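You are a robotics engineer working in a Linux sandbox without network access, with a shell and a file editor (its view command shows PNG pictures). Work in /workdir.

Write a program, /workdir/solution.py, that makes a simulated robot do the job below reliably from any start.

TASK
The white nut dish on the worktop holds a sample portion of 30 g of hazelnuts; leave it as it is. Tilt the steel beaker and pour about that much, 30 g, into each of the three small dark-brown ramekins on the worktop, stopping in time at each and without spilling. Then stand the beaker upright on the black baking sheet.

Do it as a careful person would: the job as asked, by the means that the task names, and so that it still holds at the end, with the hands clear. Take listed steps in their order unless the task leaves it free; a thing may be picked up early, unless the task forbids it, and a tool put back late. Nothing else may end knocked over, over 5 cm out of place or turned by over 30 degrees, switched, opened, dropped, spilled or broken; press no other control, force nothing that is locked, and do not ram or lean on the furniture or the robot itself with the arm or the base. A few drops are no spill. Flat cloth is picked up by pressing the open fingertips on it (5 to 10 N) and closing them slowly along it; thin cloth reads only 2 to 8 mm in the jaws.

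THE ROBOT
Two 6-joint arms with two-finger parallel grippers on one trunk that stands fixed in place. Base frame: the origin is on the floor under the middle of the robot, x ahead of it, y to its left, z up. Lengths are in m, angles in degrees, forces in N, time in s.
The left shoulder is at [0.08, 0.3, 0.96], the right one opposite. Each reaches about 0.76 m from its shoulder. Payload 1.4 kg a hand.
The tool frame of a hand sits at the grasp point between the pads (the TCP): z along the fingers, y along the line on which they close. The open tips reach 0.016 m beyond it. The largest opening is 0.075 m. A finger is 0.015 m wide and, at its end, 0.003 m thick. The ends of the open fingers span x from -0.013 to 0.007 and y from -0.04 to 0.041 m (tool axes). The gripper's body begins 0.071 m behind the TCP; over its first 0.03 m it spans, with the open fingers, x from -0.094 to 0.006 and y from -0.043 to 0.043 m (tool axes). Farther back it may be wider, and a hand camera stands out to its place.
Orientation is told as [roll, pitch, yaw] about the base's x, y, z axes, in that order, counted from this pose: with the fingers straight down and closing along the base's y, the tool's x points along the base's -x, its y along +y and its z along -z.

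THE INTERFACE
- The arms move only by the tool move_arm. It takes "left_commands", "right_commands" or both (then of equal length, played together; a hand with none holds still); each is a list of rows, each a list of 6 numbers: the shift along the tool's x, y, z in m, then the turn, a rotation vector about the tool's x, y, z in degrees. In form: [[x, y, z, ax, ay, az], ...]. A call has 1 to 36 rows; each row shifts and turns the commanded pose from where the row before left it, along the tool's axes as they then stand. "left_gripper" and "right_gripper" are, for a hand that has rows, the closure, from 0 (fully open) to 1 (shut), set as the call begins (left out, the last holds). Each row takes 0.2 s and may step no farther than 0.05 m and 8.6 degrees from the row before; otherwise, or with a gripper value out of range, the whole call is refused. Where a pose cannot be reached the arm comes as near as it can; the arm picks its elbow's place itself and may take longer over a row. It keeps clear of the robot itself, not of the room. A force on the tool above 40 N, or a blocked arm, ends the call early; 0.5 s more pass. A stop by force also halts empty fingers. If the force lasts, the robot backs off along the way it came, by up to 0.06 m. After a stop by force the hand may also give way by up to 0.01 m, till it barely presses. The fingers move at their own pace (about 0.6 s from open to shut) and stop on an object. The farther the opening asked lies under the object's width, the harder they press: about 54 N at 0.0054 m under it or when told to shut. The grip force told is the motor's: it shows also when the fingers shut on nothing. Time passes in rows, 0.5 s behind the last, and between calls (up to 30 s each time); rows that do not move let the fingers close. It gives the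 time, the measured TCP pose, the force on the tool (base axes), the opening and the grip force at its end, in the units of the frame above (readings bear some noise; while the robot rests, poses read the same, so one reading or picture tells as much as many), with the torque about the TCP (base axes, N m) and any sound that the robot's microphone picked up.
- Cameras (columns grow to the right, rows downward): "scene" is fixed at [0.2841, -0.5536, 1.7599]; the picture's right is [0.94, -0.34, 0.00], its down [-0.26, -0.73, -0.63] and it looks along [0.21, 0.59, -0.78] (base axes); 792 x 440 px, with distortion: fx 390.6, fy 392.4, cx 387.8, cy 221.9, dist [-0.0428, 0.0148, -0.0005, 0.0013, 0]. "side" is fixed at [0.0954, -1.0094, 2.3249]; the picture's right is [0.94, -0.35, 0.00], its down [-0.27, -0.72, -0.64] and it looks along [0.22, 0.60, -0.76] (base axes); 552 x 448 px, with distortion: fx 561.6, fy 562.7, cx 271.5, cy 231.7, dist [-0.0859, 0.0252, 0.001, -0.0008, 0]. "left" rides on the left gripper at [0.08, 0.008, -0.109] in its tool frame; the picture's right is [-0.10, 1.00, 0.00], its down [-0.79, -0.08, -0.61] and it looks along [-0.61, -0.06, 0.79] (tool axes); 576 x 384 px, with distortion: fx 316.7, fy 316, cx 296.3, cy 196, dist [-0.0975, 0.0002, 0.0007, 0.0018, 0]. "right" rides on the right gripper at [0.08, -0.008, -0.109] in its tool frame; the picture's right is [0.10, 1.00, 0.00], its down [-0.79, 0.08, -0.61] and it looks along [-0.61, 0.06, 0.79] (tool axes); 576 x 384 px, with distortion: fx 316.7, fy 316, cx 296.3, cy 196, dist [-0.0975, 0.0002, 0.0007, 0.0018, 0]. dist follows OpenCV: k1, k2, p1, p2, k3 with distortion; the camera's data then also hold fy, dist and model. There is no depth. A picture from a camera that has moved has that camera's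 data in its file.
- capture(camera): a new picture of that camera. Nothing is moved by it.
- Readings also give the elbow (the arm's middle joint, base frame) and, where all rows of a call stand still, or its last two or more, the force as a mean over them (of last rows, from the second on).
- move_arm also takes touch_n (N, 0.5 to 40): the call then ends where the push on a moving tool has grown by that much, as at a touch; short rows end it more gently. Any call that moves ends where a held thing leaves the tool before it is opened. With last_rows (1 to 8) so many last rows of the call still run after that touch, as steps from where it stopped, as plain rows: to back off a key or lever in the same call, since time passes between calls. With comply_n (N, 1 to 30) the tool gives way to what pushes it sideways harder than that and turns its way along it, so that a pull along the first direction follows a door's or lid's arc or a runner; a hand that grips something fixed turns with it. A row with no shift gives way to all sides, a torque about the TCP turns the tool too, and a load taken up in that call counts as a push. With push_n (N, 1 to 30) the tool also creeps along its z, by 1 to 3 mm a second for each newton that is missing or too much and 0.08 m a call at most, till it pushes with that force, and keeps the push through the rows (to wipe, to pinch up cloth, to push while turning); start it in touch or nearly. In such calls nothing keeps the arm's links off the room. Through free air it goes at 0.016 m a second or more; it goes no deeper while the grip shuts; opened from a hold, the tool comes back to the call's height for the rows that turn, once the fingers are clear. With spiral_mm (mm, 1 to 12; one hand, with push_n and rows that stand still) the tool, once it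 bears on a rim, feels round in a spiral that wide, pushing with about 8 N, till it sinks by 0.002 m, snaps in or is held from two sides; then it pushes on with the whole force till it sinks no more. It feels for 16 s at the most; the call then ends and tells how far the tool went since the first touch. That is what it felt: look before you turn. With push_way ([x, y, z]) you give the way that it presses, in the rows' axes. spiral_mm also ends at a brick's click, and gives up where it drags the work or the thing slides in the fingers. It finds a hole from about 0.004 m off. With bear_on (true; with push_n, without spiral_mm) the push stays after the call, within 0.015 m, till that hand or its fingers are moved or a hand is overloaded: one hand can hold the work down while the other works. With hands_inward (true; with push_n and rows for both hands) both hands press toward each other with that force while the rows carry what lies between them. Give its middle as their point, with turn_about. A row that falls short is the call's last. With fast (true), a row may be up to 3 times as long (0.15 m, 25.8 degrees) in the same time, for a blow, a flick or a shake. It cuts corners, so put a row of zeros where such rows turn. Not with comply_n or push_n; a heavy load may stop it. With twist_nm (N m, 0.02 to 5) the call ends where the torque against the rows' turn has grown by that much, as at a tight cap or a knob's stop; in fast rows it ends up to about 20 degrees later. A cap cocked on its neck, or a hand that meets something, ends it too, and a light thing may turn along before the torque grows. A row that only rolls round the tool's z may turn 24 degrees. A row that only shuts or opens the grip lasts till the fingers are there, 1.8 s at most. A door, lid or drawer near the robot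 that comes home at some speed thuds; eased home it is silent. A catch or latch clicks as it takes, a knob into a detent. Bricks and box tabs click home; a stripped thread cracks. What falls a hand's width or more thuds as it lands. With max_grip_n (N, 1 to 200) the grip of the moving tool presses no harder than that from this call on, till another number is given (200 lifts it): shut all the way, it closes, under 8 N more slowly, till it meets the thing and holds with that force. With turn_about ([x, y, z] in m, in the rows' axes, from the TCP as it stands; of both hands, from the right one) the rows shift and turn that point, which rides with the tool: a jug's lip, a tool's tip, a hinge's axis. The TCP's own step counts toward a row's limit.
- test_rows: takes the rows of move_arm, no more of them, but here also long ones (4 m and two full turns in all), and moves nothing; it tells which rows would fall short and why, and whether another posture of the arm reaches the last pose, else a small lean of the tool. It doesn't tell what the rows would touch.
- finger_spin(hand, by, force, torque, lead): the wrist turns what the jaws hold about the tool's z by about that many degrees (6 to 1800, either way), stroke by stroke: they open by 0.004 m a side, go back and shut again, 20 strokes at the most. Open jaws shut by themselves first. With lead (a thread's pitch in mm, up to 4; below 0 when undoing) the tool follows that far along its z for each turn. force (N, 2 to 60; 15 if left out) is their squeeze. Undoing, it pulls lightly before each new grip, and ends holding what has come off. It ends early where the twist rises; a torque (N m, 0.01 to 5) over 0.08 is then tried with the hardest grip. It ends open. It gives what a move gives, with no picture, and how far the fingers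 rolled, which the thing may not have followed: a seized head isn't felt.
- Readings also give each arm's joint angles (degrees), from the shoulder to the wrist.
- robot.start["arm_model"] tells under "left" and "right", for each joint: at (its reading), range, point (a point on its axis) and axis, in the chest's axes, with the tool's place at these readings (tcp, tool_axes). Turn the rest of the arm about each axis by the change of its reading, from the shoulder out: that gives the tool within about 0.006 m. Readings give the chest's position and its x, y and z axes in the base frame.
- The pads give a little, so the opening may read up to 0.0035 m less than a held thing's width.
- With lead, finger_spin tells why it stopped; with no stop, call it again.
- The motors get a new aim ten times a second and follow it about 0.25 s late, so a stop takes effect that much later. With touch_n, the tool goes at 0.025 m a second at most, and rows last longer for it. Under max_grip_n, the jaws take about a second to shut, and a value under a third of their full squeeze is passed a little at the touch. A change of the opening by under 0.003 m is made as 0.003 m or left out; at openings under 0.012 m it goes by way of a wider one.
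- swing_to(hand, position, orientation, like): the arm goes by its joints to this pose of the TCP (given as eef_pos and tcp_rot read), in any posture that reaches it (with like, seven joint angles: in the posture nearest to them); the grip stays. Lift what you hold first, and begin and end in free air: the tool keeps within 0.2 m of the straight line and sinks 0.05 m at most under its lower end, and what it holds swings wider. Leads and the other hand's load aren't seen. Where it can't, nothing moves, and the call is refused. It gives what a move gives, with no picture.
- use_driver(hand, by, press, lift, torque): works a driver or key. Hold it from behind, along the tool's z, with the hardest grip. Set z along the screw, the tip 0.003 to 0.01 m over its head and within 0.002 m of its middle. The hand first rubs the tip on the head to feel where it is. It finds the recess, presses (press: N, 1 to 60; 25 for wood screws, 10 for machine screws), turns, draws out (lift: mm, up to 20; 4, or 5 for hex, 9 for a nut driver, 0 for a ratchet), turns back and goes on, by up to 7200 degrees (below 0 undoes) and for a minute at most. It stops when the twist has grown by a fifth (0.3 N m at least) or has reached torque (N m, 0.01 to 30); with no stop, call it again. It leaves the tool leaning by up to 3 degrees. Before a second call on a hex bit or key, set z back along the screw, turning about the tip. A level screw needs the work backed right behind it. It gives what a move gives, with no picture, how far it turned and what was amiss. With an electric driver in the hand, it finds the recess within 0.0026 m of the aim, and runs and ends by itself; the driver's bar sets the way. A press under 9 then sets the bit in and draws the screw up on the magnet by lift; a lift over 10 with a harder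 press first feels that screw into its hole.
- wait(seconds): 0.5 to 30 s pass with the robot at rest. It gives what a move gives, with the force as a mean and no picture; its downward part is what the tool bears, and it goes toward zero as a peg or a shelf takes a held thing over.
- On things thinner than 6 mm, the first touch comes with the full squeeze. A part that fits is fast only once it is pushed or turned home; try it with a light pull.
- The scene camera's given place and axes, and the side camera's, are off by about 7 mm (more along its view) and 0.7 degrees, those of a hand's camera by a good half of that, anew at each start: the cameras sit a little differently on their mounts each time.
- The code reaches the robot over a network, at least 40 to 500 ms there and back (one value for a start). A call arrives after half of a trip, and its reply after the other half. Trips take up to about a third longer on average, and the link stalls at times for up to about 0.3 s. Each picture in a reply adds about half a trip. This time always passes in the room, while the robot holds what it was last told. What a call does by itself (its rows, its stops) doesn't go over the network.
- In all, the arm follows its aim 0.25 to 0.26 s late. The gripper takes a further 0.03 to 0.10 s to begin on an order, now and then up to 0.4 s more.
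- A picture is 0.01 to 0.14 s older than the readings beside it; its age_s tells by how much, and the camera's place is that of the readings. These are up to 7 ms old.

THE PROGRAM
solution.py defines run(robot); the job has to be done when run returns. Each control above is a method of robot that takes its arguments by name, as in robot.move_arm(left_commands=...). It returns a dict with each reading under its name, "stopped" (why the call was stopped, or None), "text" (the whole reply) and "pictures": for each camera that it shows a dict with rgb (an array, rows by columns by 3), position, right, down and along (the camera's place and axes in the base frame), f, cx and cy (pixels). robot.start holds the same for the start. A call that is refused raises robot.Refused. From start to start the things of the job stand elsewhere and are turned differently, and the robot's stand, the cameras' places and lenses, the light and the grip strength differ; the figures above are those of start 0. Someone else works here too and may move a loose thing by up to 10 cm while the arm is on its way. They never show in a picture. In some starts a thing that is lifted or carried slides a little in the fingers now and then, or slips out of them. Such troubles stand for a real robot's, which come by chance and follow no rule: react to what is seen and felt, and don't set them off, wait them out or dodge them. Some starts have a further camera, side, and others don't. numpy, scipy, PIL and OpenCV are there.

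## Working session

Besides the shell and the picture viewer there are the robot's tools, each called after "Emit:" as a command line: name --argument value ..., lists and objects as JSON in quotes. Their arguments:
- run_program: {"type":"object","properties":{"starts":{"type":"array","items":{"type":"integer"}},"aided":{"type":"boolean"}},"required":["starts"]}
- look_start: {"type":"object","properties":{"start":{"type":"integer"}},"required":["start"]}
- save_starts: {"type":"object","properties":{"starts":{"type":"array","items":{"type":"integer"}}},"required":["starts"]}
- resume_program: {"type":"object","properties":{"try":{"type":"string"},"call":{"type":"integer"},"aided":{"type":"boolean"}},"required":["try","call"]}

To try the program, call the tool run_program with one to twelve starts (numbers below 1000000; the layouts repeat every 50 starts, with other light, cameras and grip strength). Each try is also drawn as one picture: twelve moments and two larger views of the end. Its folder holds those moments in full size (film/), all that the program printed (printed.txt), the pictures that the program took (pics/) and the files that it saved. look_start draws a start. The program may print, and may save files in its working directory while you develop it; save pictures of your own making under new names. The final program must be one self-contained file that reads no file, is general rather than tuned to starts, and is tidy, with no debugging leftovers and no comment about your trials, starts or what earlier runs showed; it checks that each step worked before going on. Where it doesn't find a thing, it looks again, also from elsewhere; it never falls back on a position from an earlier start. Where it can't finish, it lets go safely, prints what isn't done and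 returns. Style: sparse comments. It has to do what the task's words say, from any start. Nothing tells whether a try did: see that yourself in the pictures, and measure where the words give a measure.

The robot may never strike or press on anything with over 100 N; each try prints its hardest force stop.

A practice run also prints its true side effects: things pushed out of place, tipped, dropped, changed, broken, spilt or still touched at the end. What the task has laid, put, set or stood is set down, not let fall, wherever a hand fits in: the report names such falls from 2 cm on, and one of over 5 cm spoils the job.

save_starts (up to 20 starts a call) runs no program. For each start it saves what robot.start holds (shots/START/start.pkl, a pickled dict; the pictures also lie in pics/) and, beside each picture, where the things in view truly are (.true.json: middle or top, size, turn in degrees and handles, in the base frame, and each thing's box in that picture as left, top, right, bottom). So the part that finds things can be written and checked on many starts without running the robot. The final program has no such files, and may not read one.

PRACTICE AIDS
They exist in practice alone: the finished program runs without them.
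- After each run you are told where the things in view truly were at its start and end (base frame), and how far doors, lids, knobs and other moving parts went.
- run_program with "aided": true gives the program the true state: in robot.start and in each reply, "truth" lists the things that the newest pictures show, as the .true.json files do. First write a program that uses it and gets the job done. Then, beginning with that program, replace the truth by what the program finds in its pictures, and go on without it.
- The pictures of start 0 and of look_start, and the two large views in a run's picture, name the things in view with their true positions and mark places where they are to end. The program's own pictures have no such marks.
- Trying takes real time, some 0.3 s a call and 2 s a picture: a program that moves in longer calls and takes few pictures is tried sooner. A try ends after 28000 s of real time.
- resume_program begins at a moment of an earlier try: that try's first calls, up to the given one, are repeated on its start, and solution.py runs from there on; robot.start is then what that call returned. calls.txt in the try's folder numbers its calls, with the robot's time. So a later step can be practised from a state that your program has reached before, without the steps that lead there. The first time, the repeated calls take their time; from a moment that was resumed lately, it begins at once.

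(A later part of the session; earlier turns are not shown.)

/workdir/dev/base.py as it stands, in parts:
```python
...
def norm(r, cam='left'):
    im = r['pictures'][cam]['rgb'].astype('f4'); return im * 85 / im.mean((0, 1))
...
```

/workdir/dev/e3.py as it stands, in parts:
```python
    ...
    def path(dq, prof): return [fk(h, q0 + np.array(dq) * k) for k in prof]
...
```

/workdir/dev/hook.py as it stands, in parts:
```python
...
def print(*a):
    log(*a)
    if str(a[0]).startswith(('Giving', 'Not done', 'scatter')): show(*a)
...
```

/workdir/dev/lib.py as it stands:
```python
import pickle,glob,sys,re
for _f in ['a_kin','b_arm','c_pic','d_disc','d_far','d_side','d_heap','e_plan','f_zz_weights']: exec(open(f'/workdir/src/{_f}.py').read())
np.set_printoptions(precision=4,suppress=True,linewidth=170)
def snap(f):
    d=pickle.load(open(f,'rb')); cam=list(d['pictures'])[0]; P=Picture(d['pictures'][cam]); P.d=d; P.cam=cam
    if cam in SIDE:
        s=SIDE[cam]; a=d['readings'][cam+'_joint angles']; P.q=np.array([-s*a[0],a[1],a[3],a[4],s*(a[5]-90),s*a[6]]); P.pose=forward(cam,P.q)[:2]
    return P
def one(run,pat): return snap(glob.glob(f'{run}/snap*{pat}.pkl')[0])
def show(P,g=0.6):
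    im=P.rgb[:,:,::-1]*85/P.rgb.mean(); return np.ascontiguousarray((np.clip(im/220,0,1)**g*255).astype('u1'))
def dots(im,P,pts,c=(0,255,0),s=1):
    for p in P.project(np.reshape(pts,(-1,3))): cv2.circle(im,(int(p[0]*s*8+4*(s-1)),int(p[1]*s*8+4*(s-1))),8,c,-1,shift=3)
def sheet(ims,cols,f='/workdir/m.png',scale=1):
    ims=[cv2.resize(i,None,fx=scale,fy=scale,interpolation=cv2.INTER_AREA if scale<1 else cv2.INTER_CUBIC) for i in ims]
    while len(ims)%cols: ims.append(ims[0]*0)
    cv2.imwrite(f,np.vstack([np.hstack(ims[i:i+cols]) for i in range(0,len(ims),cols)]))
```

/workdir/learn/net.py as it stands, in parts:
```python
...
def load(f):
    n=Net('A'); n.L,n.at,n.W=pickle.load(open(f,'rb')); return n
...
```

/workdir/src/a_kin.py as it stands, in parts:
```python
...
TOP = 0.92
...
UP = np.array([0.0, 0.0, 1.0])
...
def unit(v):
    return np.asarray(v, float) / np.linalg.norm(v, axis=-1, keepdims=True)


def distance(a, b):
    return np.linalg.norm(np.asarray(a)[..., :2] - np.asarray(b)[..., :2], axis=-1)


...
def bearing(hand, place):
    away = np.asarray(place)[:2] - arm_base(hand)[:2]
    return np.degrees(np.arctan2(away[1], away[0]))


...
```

```bash
cd /workdir; for s in 13 63 18; do echo "== $s"; cut -c1-150 runs/024_start$s/log.txt; done
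```

```text
== 13
far c4 [[559,207],[530,51],[710,96]] [804,-73] [690,-355]
  c13 ah 57 lat -0.9 dep 28 | d 776 z 1088 miss [0,-2,-1] F 3 q3 59 pit -2
  c16 ah 43 lat -3.0 dep 20 | d 766 z 1086 miss [0,-1,-1] F 9 q3 63 pit -13
  c20 ah 33 lat -2.6 dep 12 | d 768 z 1082 miss [0,-3,1] F 5 q3 53 pit -7
  c24 ah 11 lat -1.5 dep 7 | d 769 z 1079 miss [0,-2,-3] F 7 q3 34 pit -9
grasp right c25 [815,-58,1074] [-23,-8,5] stretch 1.30 rise 0.034 o68.9 d7 sw0 ahead 11
  c39 ah 51 lat -1.4 dep 29 | d 708 z 1080 miss [-1,1,1] F 5 q3 73 pit 11
  c43 ah 47 lat 2.4 dep 23 | d 709 z 1079 miss [-1,0,3] F 11 q3 70 pit 12
  c47 ah 19 lat -1.1 dep 20 | d 703 z 1074 miss [-1,1,-1] F 4 q3 61 pit 11
  c51 ah 1 lat 1.9 dep 31 | d 700 z 1071 miss [0,0,4] F 5 q3 55 pit 11
grasp right c52 [749,-77,1070] [-23,-8,2] stretch 0.40 rise 0.026 o65.3 d31 sw0 ahead 1
  c69 ah 61 lat 9.8 dep 53 | d 725 z 1042 miss [0,0,28] F 2 q3 74 pit 16
grasp left c76 [666,-107,1035] [1,11,8] stretch 0.30 rise -0.003 o67.8 d30 sw-0 ahead 3
lift c78 load 0.47 o67.8 d32 sw-3
  c86 ah 76 lat -0.8 dep 15 | d 649 z 1042 miss [-2,1,-3] F 9 q3 106 pit 9
put left c87 [580,-75,1042] [7,-4,-1] o67.8 d32 sw-3
Estimated portions: 30 g, 30 g, 30 g
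== 63
far c4 [[567,210],[538,51],[720,94]] [812,-69] [685,-355]
  c12 ah 60 lat 2.0 dep 31 | d 780 z 1094 miss [0,-1,0] F 6 q3 58 pit -2
  c15 ah 43 lat -1.5 dep 25 | d 770 z 1095 miss [1,-1,1] F 8 q3 61 pit -13
  c18 ah 28 lat -1.6 dep 13 | d 766 z 1090 miss [0,0,-1] F 6 q3 53 pit -12
  c22 ah 16 lat -2.2 dep 7 | d 772 z 1086 miss [-1,1,-2] F 11 q3 34 pit -8
  c26 ah 7 lat 1.1 dep 18 | d 769 z 1087 miss [-1,0,5] F 7 q3 34 pit -12
grasp right c27 [818,-61,1078] [-24,-9,8] stretch 1.50 rise 0.042 o68.5 d18 sw1 ahead 7
  c43 ah 63 lat 1.7 dep 29 | d 721 z 1090 miss [-1,0,-3] F 4 q3 72 pit 10
  c46 ah 44 lat 3.0 dep 15 | d 717 z 1083 miss [0,0,2] F 3 q3 62 pit 12
  c48 ah 18 lat -3.3 dep 23 | d 709 z 1079 miss [1,-1,1] F 2 q3 55 pit 12
  c52 ah 25 lat -3.2 dep 22 | d 709 z 1079 miss [0,1,-4] F 8 q3 61 pit 11
  c55 ah 24 lat 4.8 dep 25 | d 706 z 1079 miss [0,1,-1] F 2 q3 61 pit 11
  c59 ah 27 lat -0.6 dep 24 | d 709 z 1079 miss [0,-2,-1] F 5 q3 62 pit 11
  c63 ah -2 lat 0.5 dep 30 | d 702 z 1074 miss [1,-1,5] F 9 q3 50 pit 12
grasp right c64 [750,-79,1075] [-23,-2,-1] stretch 0.40 rise 0.029 o64.8 d30 sw1 ahead 2
  c78 ah 63 lat 4.8 dep 35 | d 730 z 1045 miss [0,-2,0] F 7 q3 72 pit 13
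  c81 ah 44 lat -4.9 dep 22 | d 729 z 1045 miss [-1,-1,0] F 12 q3 64 pit 12
  c83 ah 46 lat 1.0 dep 24 | d 728 z 1046 miss [0,1,1] F 4 q3 64 pit 12
  c86 ah 32 lat 0.3 dep 28 | d 736 z 1047 miss [-2,0,1] F 13 q3 54 pit 12
  c88 ah 17 lat -1.4 dep 27 | d 748 z 1047 miss [1,0,-1] F 17 q3 37 pit 10
grasp left c89 [670,-111,1028] [13,-3,19] stretch 0.45 rise 0.002 o65.5 d27 sw0 ahead 17
  c101 ah 59 lat 4.5 dep 35 | d 678 z 1045 miss [1,0,1] F 3 q3 83 pit 20
grasp left c107 [617,-93,1029] [-1,5,15] stretch 0.00 rise -0.000 o66.0 d33 sw-1 ahead 1
lift c109 load 0.33 o65.8 d34 sw-3
  c117 ah 82 lat -3.2 dep 22 | d 671 z 1046 miss [-1,1,5] F 7 q3 98 pit 14
put left c118 [601,-75,1045] [11,-7,1] o65.8 d34 sw-3
Estimated portions: 30 g, 30 g, 30 g
== 18
far c4 [[607,252],[784,170],[597,112]] [765,7] [730,-225]
  c13 ah 76 lat 4.5 dep 8 | d 758 z 1026 miss [0,0,-11] F 10 q3 74 pit -1
  c17 ah 65 lat 1.7 dep 20 | d 770 z 1035 miss [0,3,-5] F 9 q3 64 pit -0
   !! 18 stopped in row 2 (left hand): the force on the tool passed its limit at 40 N (the readings are from after the stop); the
  T the left arm was stopped: stopped in row 2 (left hand): the force on the tool passed its l
far c25 [[607,252],[784,170],[597,112]] [765,7] [730,-225]
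  c34 ah 75 lat 4.1 dep 8 | d 757 z 1025 miss [-1,0,-12] F 9 q3 74 pit -1
  c38 ah 55 lat 8.1 dep 10 | d 759 z 1027 miss [1,5,-7] F 9 q3 65 pit -1
  c42 ah 64 lat 0.8 dep 19 | d 769 z 1035 miss [0,3,-5] F 9 q3 64 pit -0
   !! 45 stopped in row 1 (left hand): the arm was blocked (hand on something outside); the commanded pose is now the measured on
  T the left arm was stopped: stopped in row 1 (left hand): the arm was blocked (hand on somet
far c52 [[607,252],[784,170],[597,112]] [771,7] [720,-205]
  c61 ah 76 lat 4.8 dep 3 | d 764 z 1025 miss [-1,1,-16] F 11 q3 73 pit -4
  c65 ah 56 lat 8.3 dep 6 | d 765 z 1026 miss [1,5,-11] F 14 q3 64 pit -3
  c69 ah 65 lat -1.0 dep 11 | d 777 z 1034 miss [0,1,-12] F 18 q3 64 pit -5
   !! 71 stopped in row 1 (left hand): the arm was blocked (hand on something outside); the commanded pose is now the measured on
  T the left arm was stopped: stopped in row 1 (left hand): the arm was blocked (hand on somet
far c78 [[607,252],[784,170],[597,112]] [771,5] [720,-205]
  c87 ah 74 lat 3.9 dep 11 | d 763 z 1025 miss [0,-1,-9] F 9 q3 75 pit 0
  c91 ah 52 lat 0.6 dep 12 | d 763 z 1026 miss [-1,0,-5] F 10 q3 65 pit 1
  c95 ah 29 lat -1.3 dep 12 | d 762 z 1026 miss [-1,-1,-5] F 10 q3 53 pit 1
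  c99 ah 10 lat 0.8 dep 12 | d 764 z 1027 miss [0,0,-7] F 7 q3 37 pit 0
grasp left c100 [768,17,1021] [3,5,6] stretch 0.85 rise -0.018 o70.8 d12 sw-1 ahead 10
Estimated portions: 30 g, 30 g, 30 g
```

```bash
cd /workdir; for s in 68 81 65; do echo "== $s"; cut -c1-150 runs/024_start$s/log.txt; done; cat dev/moved2.py
```

```text
== 68
far c4 [[592,261],[583,118],[770,178]] [753,17] [715,-205]
  c13 ah 66 lat 0.5 dep 15 | d 750 z 1030 miss [-1,0,-17] F 11 q3 74 pit -1
  c17 ah 70 lat 5.8 dep 27 | d 766 z 1041 miss [0,1,0] F 10 q3 67 pit 1
  c21 ah 32 lat -2.9 dep 12 | d 767 z 1041 miss [-1,-1,-4] F 10 q3 52 pit -7
  c25 ah 10 lat -3.2 dep 13 | d 768 z 1048 miss [0,-1,-6] F 12 q3 35 pit -9
  c28 ah 11 lat -0.5 dep 12 | d 769 z 1047 miss [0,0,0] F 6 q3 34 pit -10
grasp left c29 [761,15,1014] [12,-1,33] stretch 1.35 rise 0.002 o67.2 d12 sw-0 ahead 11
  c44 ah 61 lat 0.8 dep 27 | d 683 z 1033 miss [0,0,-1] F 7 q3 72 pit 20
grasp left c50 [689,32,1024] [-1,0,9] stretch 0.00 rise -0.012 o62.9 d46 sw1 ahead 0
lift c52 load 0.22 o62.9 d46 sw-3
  c60 ah 68 lat 1.6 dep 28 | d 622 z 1029 miss [0,-1,5] F 8 q3 107 pit 18
put left c61 [596,0,1033] [10,2,-4] o62.9 d46 sw-3
Estimated portions: 30 g, 30 g, 30 g
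== 81
far c4 [[560,73],[581,244],[708,160]] [761,-7] [665,-255]
  c13 ah 71 lat -4.6 dep 24 | d 775 z 1051 miss [-1,2,-7] F 5 q3 71 pit -3
  c17 ah 49 lat -1.1 dep 8 | d 770 z 1049 miss [0,0,-9] F 8 q3 66 pit -10
  c21 ah 31 lat -0.4 dep 21 | d 770 z 1050 miss [0,1,5] F 7 q3 53 pit -3
  c25 ah 6 lat 1.3 dep 16 | d 766 z 1047 miss [1,-2,5] F 5 q3 36 pit -4
grasp right c26 [776,6,1036] [-10,-9,11] stretch 1.10 rise 0.002 o70.1 d16 sw0 ahead 6
  c43 ah 57 lat -6.4 dep 21 | d 715 z 1040 miss [1,0,0] F 11 q3 71 pit 16
grasp left c46 [703,-28,1037] [-10,-4,3] stretch 0.20 rise -0.005 o68.2 d36 sw0 ahead 3
lift c48 load 0.25 o68.2 d37 sw-3
  c56 ah 68 lat -6.5 dep 25 | d 638 z 1039 miss [-1,-2,2] F 10 q3 106 pit 12
put left c57 [596,-45,1040] [0,-1,-1] o68.2 d37 sw-3
Estimated portions: 30 g, 30 g, 30 g
== 65
far c4 [[612,76],[540,302],[733,199]] [780,-17] [620,-255]
  c13 ah 69 lat -5.2 dep 28 | d 771 z 1056 miss [1,-1,-4] F 4 q3 72 pit -3
  c17 ah 49 lat -6.0 dep 20 | d 767 z 1056 miss [0,-1,2] F 5 q3 66 pit -6
  c21 ah 56 lat 1.0 dep 13 | d 770 z 1057 miss [0,1,-4] F 7 q3 65 pit -4
  c25 ah 28 lat 1.7 dep 15 | d 766 z 1054 miss [0,0,2] F 7 q3 54 pit -5
  c28 ah 4 lat -1.1 dep 9 | d 761 z 1049 miss [0,-1,1] F 8 q3 34 pit -2
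grasp right c29 [783,-14,1039] [-13,-11,9] stretch 1.00 rise 0.004 o68.1 d9 sw0 ahead 4
  c41 ah 58 lat -9.5 dep 29 | d 695 z 1054 miss [0,-1,-1] F 2 q3 74 pit 20
grasp right c47 [708,-43,1043] [1,-9,11] stretch 0.00 rise 0.009 o65.3 d38 sw-0 ahead 1
lift c49 load 0.17 o65.3 d35 sw-3
  c57 ah 60 lat 1.4 dep 12 | d 558 z 1051 miss [-1,-2,-5] F 8 q3 116 pit 17
put right c58 [566,-75,1054] [2,7,-2] o65.3 d35 sw-3
Estimated portions: 30 g, 30 g, 30 g
exec(open('/workdir/dev/lib.py').read())
import json,os
for run in [r for p in sys.argv[1:] for r in sorted(glob.glob('/workdir/runs/'+p))]:
    cur=[]; out=[]
    for f in sorted(glob.glob(run+'/snap*')):
        if 'grab' in f: break
        d=pickle.load(open(f,'rb'))
        for t in d.get('truth') or []:
            if t['name'] not in('ramekin','small baking sheet'): continue
            c=np.array(t['centre']); k=[i for i,x in enumerate(cur) if np.linalg.norm(x-c)<.05]
            if not k: cur.append(c); continue
            m=c-cur[k[0]]
            if np.linalg.norm(m)>.0015: out.append('%s%s'%(os.path.basename(f)[5:-4].replace('right_','').replace('left_','L'),(m*1000).round().astype(int).tolist())); cur[k[0]]=c
    if out or len(cur)>4: print(run[-12:],len(cur),*out[:7])
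```

```bash
cd /workdir; python dev/moved2.py '024_*'; sed -n '60,80p' runs/024_start13/calls.txt | cut -c1-200; cat dev/p3.py | head -40; cat dev/lib.py
```

```text
/024_start13 4 014_Lstanding[0, -6, 12] 015_Llift[21, 30, -12]
/024_start63 4 025_Llift[2, 0, 0] 027_Lstanding[22, 12, 0]
/024_start81 4 010_Llift[-2, 5, 0]
60 86.0 s move_arm
61 87.9 s move_arm
62 91.8 s move_arm
63 92.0 s capture
64 96.0 s move_arm
65 97.4 s move_arm
66 98.3 s move_arm
67 99.2 s move_arm
68 100.1 s move_arm
69 100.3 s capture
70 101.9 s move_arm
71 102.9 s move_arm
72 103.8 s move_arm
73 104.7 s move_arm
74 106.2 s move_arm
75 107.4 s move_arm
76 109.2 s move_arm
77 111.3 s move_arm
78 111.5 s capture
79 113.6 s move_arm
80 113.8 s capture
exec(open('/workdir/dev/lib.py').read()); sys.path.insert(0,'dev'); from lay import load
import time
for s,L in load().items():
    rams=np.array([r['centre'][:2] for r in L['ram']]); S=Sheet(L['sheet'][0]['centre'],L['sheet'][0]['yaw']); m=at_height(L['beaker'][0]['centre'],1.045); t=time.time(); o='%d'%s
    for h in 'right','left':
        g,hd,room=choose_grip(h,m,rams,S); o+=' %s s%.2f r%.3f'%(h[0],g.stretch,room)
        if h=='right' and g.stretch>.35:
            p=nearer_spot(m,hd,rams,S); o+=' ->(%.2f %.2f) own %.3f s%.2f'%(*p[:2],free_room(p[None],rams,S)[0],choose_grip(h,p,rams,S)[0].stretch)
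    for dep,sw in (.041,0),(.075,5),(.07,22):
        g=Grip(0); ax=hand_axes(0,20+sw); g.axis=ax.T@UP; g.mouth=ax.T@[0,0,dep]
        o+=' '+''.join('-+'[relay_spot(a,g,b,1.045,rams,S) is not None] for a,b in (('right','left'),('left','left'),('left','right'),('right','right')))+'-+'[sheet_spot('right',g,S,1.045,rams) is not None]
    print(o,'%.1f'%(time.time()-t))
import pickle,glob,sys,re
for _f in ['a_kin','b_arm','c_pic','d_disc','d_far','d_side','d_heap','e_plan','f_zz_weights']: exec(open(f'/workdir/src/{_f}.py').read())
np.set_printoptions(precision=4,suppress=True,linewidth=170)
def snap(f):
    d=pickle.load(open(f,'rb')); cam=list(d['pictures'])[0]; P=Picture(d['pictures'][cam]); P.d=d; P.cam=cam
    if cam in SIDE:
        s=SIDE[cam]; a=d['readings'][cam+'_joint angles']; P.q=np.array([-s*a[0],a[1],a[3],a[4],s*(a[5]-90),s*a[6]]); P.pose=forward(cam,P.q)[:2]
    return P
def one(run,pat): return snap(glob.glob(f'{run}/snap*{pat}.pkl')[0])
def show(P,g=0.6):
    im=P.rgb[:,:,::-1]*85/P.rgb.mean(); return np.ascontiguousarray((np.clip(im/220,0,1)**g*255).astype('u1'))
def dots(im,P,pts,c=(0,255,0),s=1):
    for p in P.project(np.reshape(pts,(-1,3))): cv2.circle(im,(int(p[0]*s*8+4*(s-1)),int(p[1]*s*8+4*(s-1))),8,c,-1,shift=3)
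def sheet(ims,cols,f='/workdir/m.png',scale=1):
    ims=[cv2.resize(i,None,fx=scale,fy=scale,interpolation=cv2.INTER_AREA if scale<1 else cv2.INTER_CUBIC) for i in ims]
    while len(ims)%cols: ims.append(ims[0]*0)
    cv2.imwrite(f,np.vstack([np.hstack(ims[i:i+cols]) for i in range(0,len(ims),cols)]))
```

View /workdir/runs/024_start13/film.png

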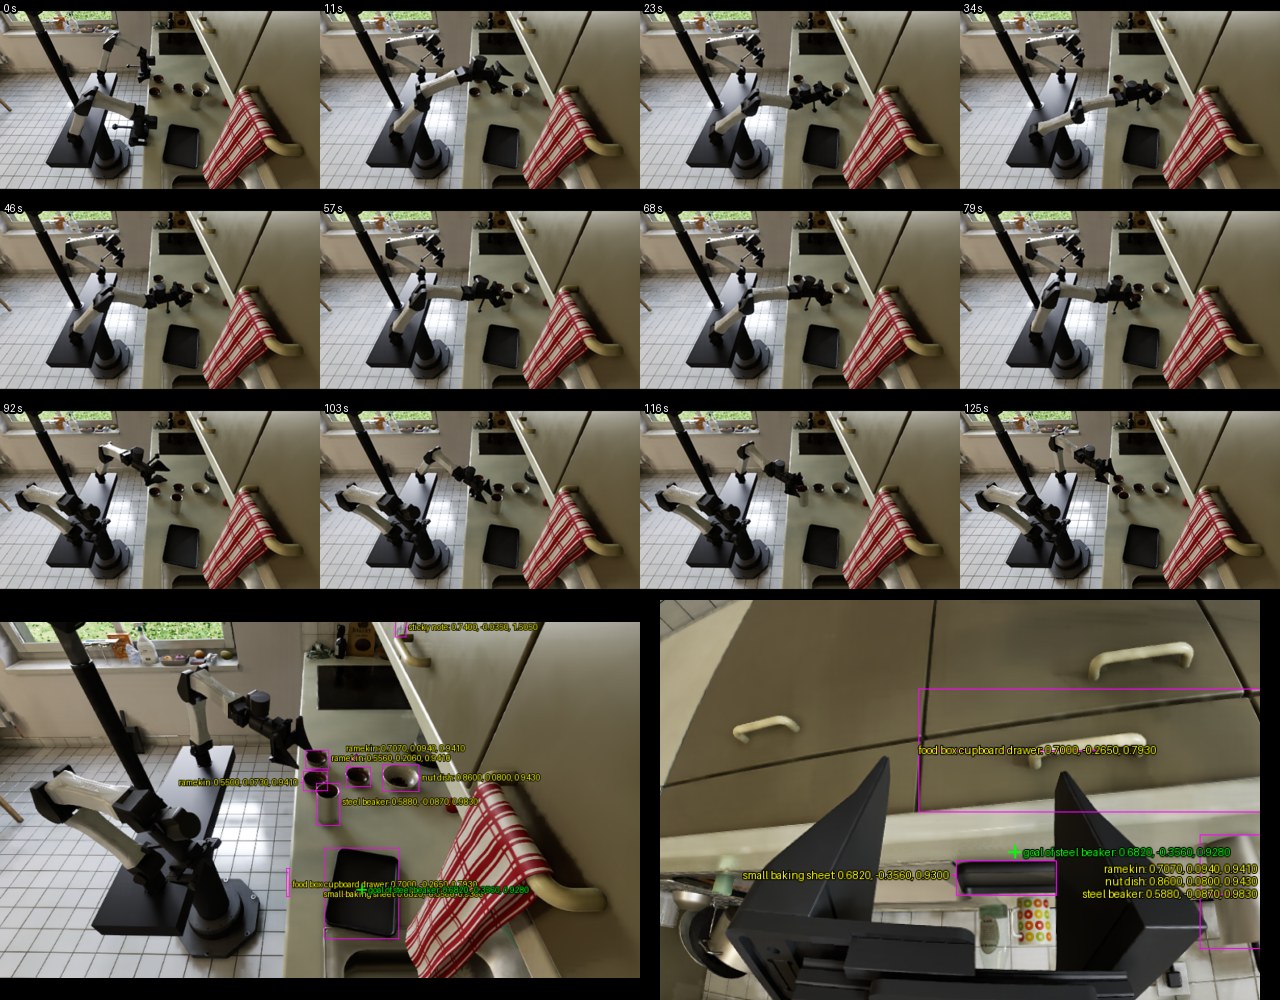

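```bash
cd /workdir; python dev/moved2.py '02[01]_*' '019_*' '017_*'; cat > dev/clear.py <<'E'
exec(open('/workdir/dev/lib.py').read())
import os
# camera place relative to the beaker (as seen) against the true ramekins, at each look at a standing beaker
for run in [r for p in sys.argv[1:] for r in sorted(glob.glob('/workdir/runs/'+p))]:
    T={}; 
    for f in sorted(glob.glob(run+'/snap*')):
        d=pickle.load(open(f,'rb'))
        for t in d.get('truth') or []:
            c=np.array(t['centre'])
            if t['name']=='steel beaker': T['b']=c
            if t['name']=='ramekin':
                R=T.setdefault('r',[]); k=[i for i,x in enumerate(R) if np.linalg.norm(x-c)<.05]
                if k: R[k[0]]=c
                else: R.append(c)
        if 'left_standing' not in f or 'b' not in T: continue
        P=snap(f); p,A=P.pose; m=d['extra']; cam=p+A@[.084,0.008,-.117]; cam=cam-m+T['b']+[0,0,.0625]
        R=np.array(T['r']); k=distance(R,cam).argmin(); v=R[k]-cam; fw=unit(A[:,2]*[1,1,0])
        print(run[-8:],os.path.basename(f)[5:8],'c',d['call'],'ram ahead %.0f left %.0f'%(1000*v@fw,1000*v@np.cross(UP,fw)),'cam z %.0f'%(1000*(cam[2]-TOP)),'to beaker %.0f'%(1000*distance(cam,T['b'])),'head-straight %.0f'%(np.degrees(np.arctan2(fw[1],fw[0]))-bearing('left',m)),'shift',((m-T['b'])[:2]*1000).round())
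E
python dev/clear.py '024_start13' 024_start63 024_start81 024_start68 024_start18
```

```text
/020_start13 4 010_scene_far[-11, 1, 0] 026_scene_far[-2, 0, 0] 030_scene_far[-7, 0, 0]
/020_start18 4 012_Lstanding[15, -10, 13] 013_scene_far[-20, 29, -13] 033_scene_far[1, 2, 0]
/020_start21 5 043_L1_t84_s22[-2, 1, 0] 056_L1_t84_s22[-6, 2, 0] 057_L1_t84.5_s22[-3, 1, 0] 058_L1_t85_s22[-2, 0, 0] 059_L1_t85.5_s22[-2, 0, 0] 063_L1_t87.5_s22[-2, 1, 0] 069_L1_t90.5_s22[-2, 0, 0]
/020_start31 5 016_Lstanding[9, 6, 0] 017_scene_far[-11, 11, 0] 020_Lstanding[9, -1, 0] 025_scene_far[4, -4, 0] 028_Lstanding[11, -5, 7] 029_scene_far[-38, 13, -7]
s/020_start9 4 007_0_t84.5_s22[1, 3, 0]
/021_start19 4 024_2_t90.5[2, -2, 0]
/021_start21 4 018_1_t89[1, 2, 0]
/021_start22 4 032_0_t97[-3, 0, 0]
/021_start31 4 017_0_t89[2, 3, 0] 018_0_t91[1, 2, 0] 021_0_t94.5[1, 2, 0] 028_0_t97.5[1, 2, 0]
/017_start32 4 008_0_t88.0[-6, 3, 0] 009_0_t90.0[-6, 1, 0] 022_1_t93.0[2, -1, 0] 027_1_t96.0[2, -1, 0] 028_1_t97.0[-15, -1, 0]
_start13 014 c 69 ram ahead 7 left 41 cam z 32 to beaker 202 head-straight 0 shift [ 1. -1.]
_start13 017 c 86 ram ahead 73 left 98 cam z 44 to beaker 198 head-straight 0 shift [-8. 12.]
_start63 018 c 78 ram ahead 11 left 66 cam z 52 to beaker 200 head-straight 8 shift [ 4. -9.]
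_start63 019 c 81 ram ahead -10 left 68 cam z 47 to beaker 179 head-straight 8 shift [ 2. -2.]
_start63 020 c 83 ram ahead -11 left 69 cam z 46 to beaker 178 head-straight 8 shift [-1. -4.]
_start63 021 c 86 ram ahead -39 left 69 cam z 40 to beaker 156 head-straight 8 shift [-5.  1.]
_start63 022 c 88 ram ahead -71 left 71 cam z 36 to beaker 136 head-straight 8 shift [-7.  4.]
_start63 024 c 101 ram ahead 52 left 53 cam z 67 to beaker 201 head-straight -1 shift [ 2. -7.]
_start63 027 c 117 ram ahead 71 left 69 cam z 45 to beaker 203 head-straight -1 shift [-12.   6.]
_start81 009 c 43 ram ahead 40 left 52 cam z 58 to beaker 201 head-straight 8 shift [9. 3.]
_start81 012 c 56 ram ahead 100 left 76 cam z 41 to beaker 201 head-straight -0 shift [0. 1.]
_start68 004 c 13 ram ahead 11 left 77 cam z 41 to beaker 189 head-straight 16 shift [ 8. -4.]
_start68 005 c 17 ram ahead -7 left 77 cam z 28 to beaker 171 head-straight 16 shift [ 2. -3.]
_start68 006 c 21 ram ahead -41 left 75 cam z 16 to beaker 137 head-straight 15 shift [20. -0.]
_start68 007 c 25 ram ahead -66 left 77 cam z 17 to beaker 112 head-straight 16 shift [20. -2.]
_start68 008 c 28 ram ahead -67 left 75 cam z 10 to beaker 112 head-straight 16 shift [20. -4.]
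_start68 010 c 44 ram ahead 105 left 85 cam z 68 to beaker 200 head-straight 24 shift [8. 2.]
_start68 013 c 60 ram ahead 125 left 87 cam z 49 to beaker 199 head-straight -0 shift [-4.  2.]
_start18 004 c 13 ram ahead 11 left 77 cam z 34 to beaker 189 head-straight 16 shift [ 9. -2.]
_start18 005 c 17 ram ahead -9 left 80 cam z 30 to beaker 169 head-straight 16 shift [12.  3.]
_start18 009 c 34 ram ahead 11 left 77 cam z 35 to beaker 189 head-straight 16 shift [ 9. -2.]
_start18 010 c 38 ram ahead -9 left 81 cam z 31 to beaker 169 head-straight 15 shift [11.  2.]
_start18 011 c 42 ram ahead -9 left 80 cam z 29 to beaker 169 head-straight 15 shift [13.  4.]
_start18 015 c 61 ram ahead 2 left 79 cam z 35 to beaker 185 head-straight 16 shift [10. -2.]
_start18 016 c 65 ram ahead -17 left 82 cam z 30 to beaker 166 head-straight 15 shift [12.  1.]
_start18 017 c 69 ram ahead -19 left 80 cam z 28 to beaker 163 head-straight 16 shift [14.  4.]
_start18 021 c 87 ram ahead -1 left 52 cam z 35 to beaker 191 head-straight 8 shift [10. -1.]
_start18 022 c 91 ram ahead -22 left 53 cam z 31 to beaker 170 head-straight 8 shift [12.  3.]
_start18 023 c 95 ram ahead -45 left 51 cam z 31 to beaker 147 head-straight 8 shift [12.  4.]
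_start18 024 c 99 ram ahead -66 left 53 cam z 31 to beaker 126 head-straight 8 shift [11.  3.]
```

```bash
cd /workdir; ls runs/024_start18/film | head -30; python - <<'E'
import cv2,glob,numpy as np
fs=sorted(glob.glob('runs/024_start18/film/*'))
print([cv2.imread(f).shape for f in fs if f.endswith('png') or f.endswith('jpg')][:3])
E
```

```text
00_0s.png
01_18s.png
02_30s.png
03_48s.png
04_60s.png
05_76s.png
06_84s.png
07_104s.png
08_117s.png
09_135s.png
10_153s.png
11_175s.png
[(400, 640, 3), (400, 640, 3), (400, 640, 3)]
```

View /workdir/runs/024_start18/film.png

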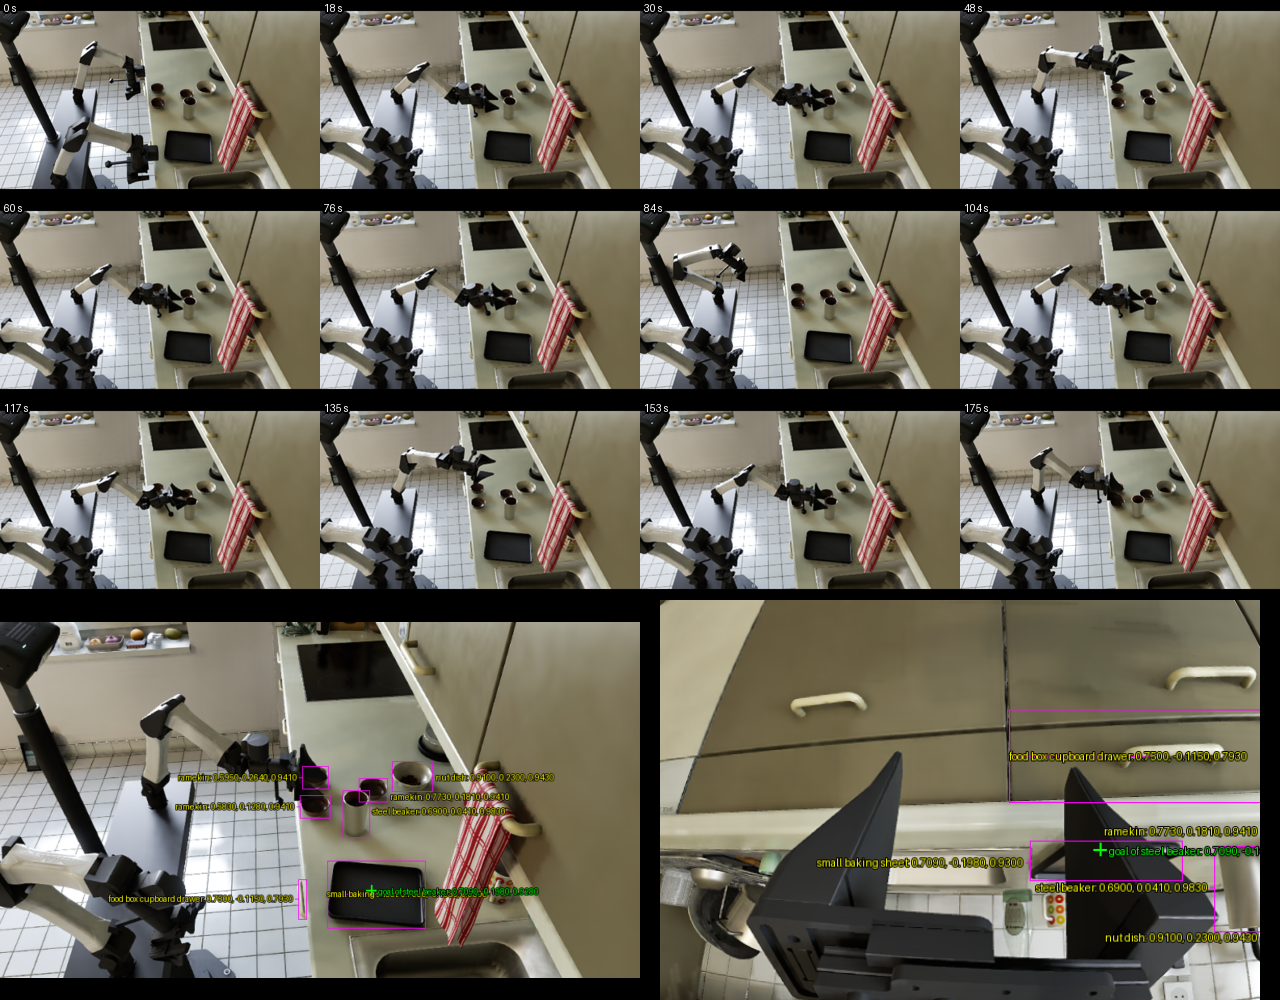

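```bash
cd /workdir; python - <<'E'
import cv2,glob,numpy as np
fs=sorted(glob.glob('runs/024_start18/film/*'))
ims=[cv2.resize(cv2.imread(fs[k])[110:260,230:430],None,fx=3,fy=3,interpolation=cv2.INTER_CUBIC) for k in (2,5,8,10)]
ims=[(255*(i/255.)**.6).astype('u1') for i in ims]
cv2.imwrite('m.png',np.vstack([np.hstack(ims[:2]),np.hstack(ims[2:])]))
E
grep -n "" runs/024_start18/calls.txt | sed -n '11,20p;40,46p;67,72p' | tr '\n' ';'
```

```text
11:11 20.1 s move_arm;12:12 21.1 s move_arm;13:13 21.3 s capture;14:14 24.4 s move_arm;15:15 25.4 s move_arm;16:16 26.4 s move_arm;17:17 26.7 s capture;18:18 29.8 s move_arm;19:19 31.1 s wait;20:20 32.5 s move_arm;40:40 66.2 s move_arm;41:41 67.2 s move_arm;42:42 67.5 s capture;43:43 70.6 s move_arm;44:44 71.8 s move_arm;45:45 73.3 s move_arm;46:46 74.6 s wait;67:67 110.4 s move_arm;68:68 111.6 s move_arm;69:69 111.9 s capture;70:70 115.1 s move_arm;71:71 116.6 s move_arm;72:72 117.8 s wait;
```

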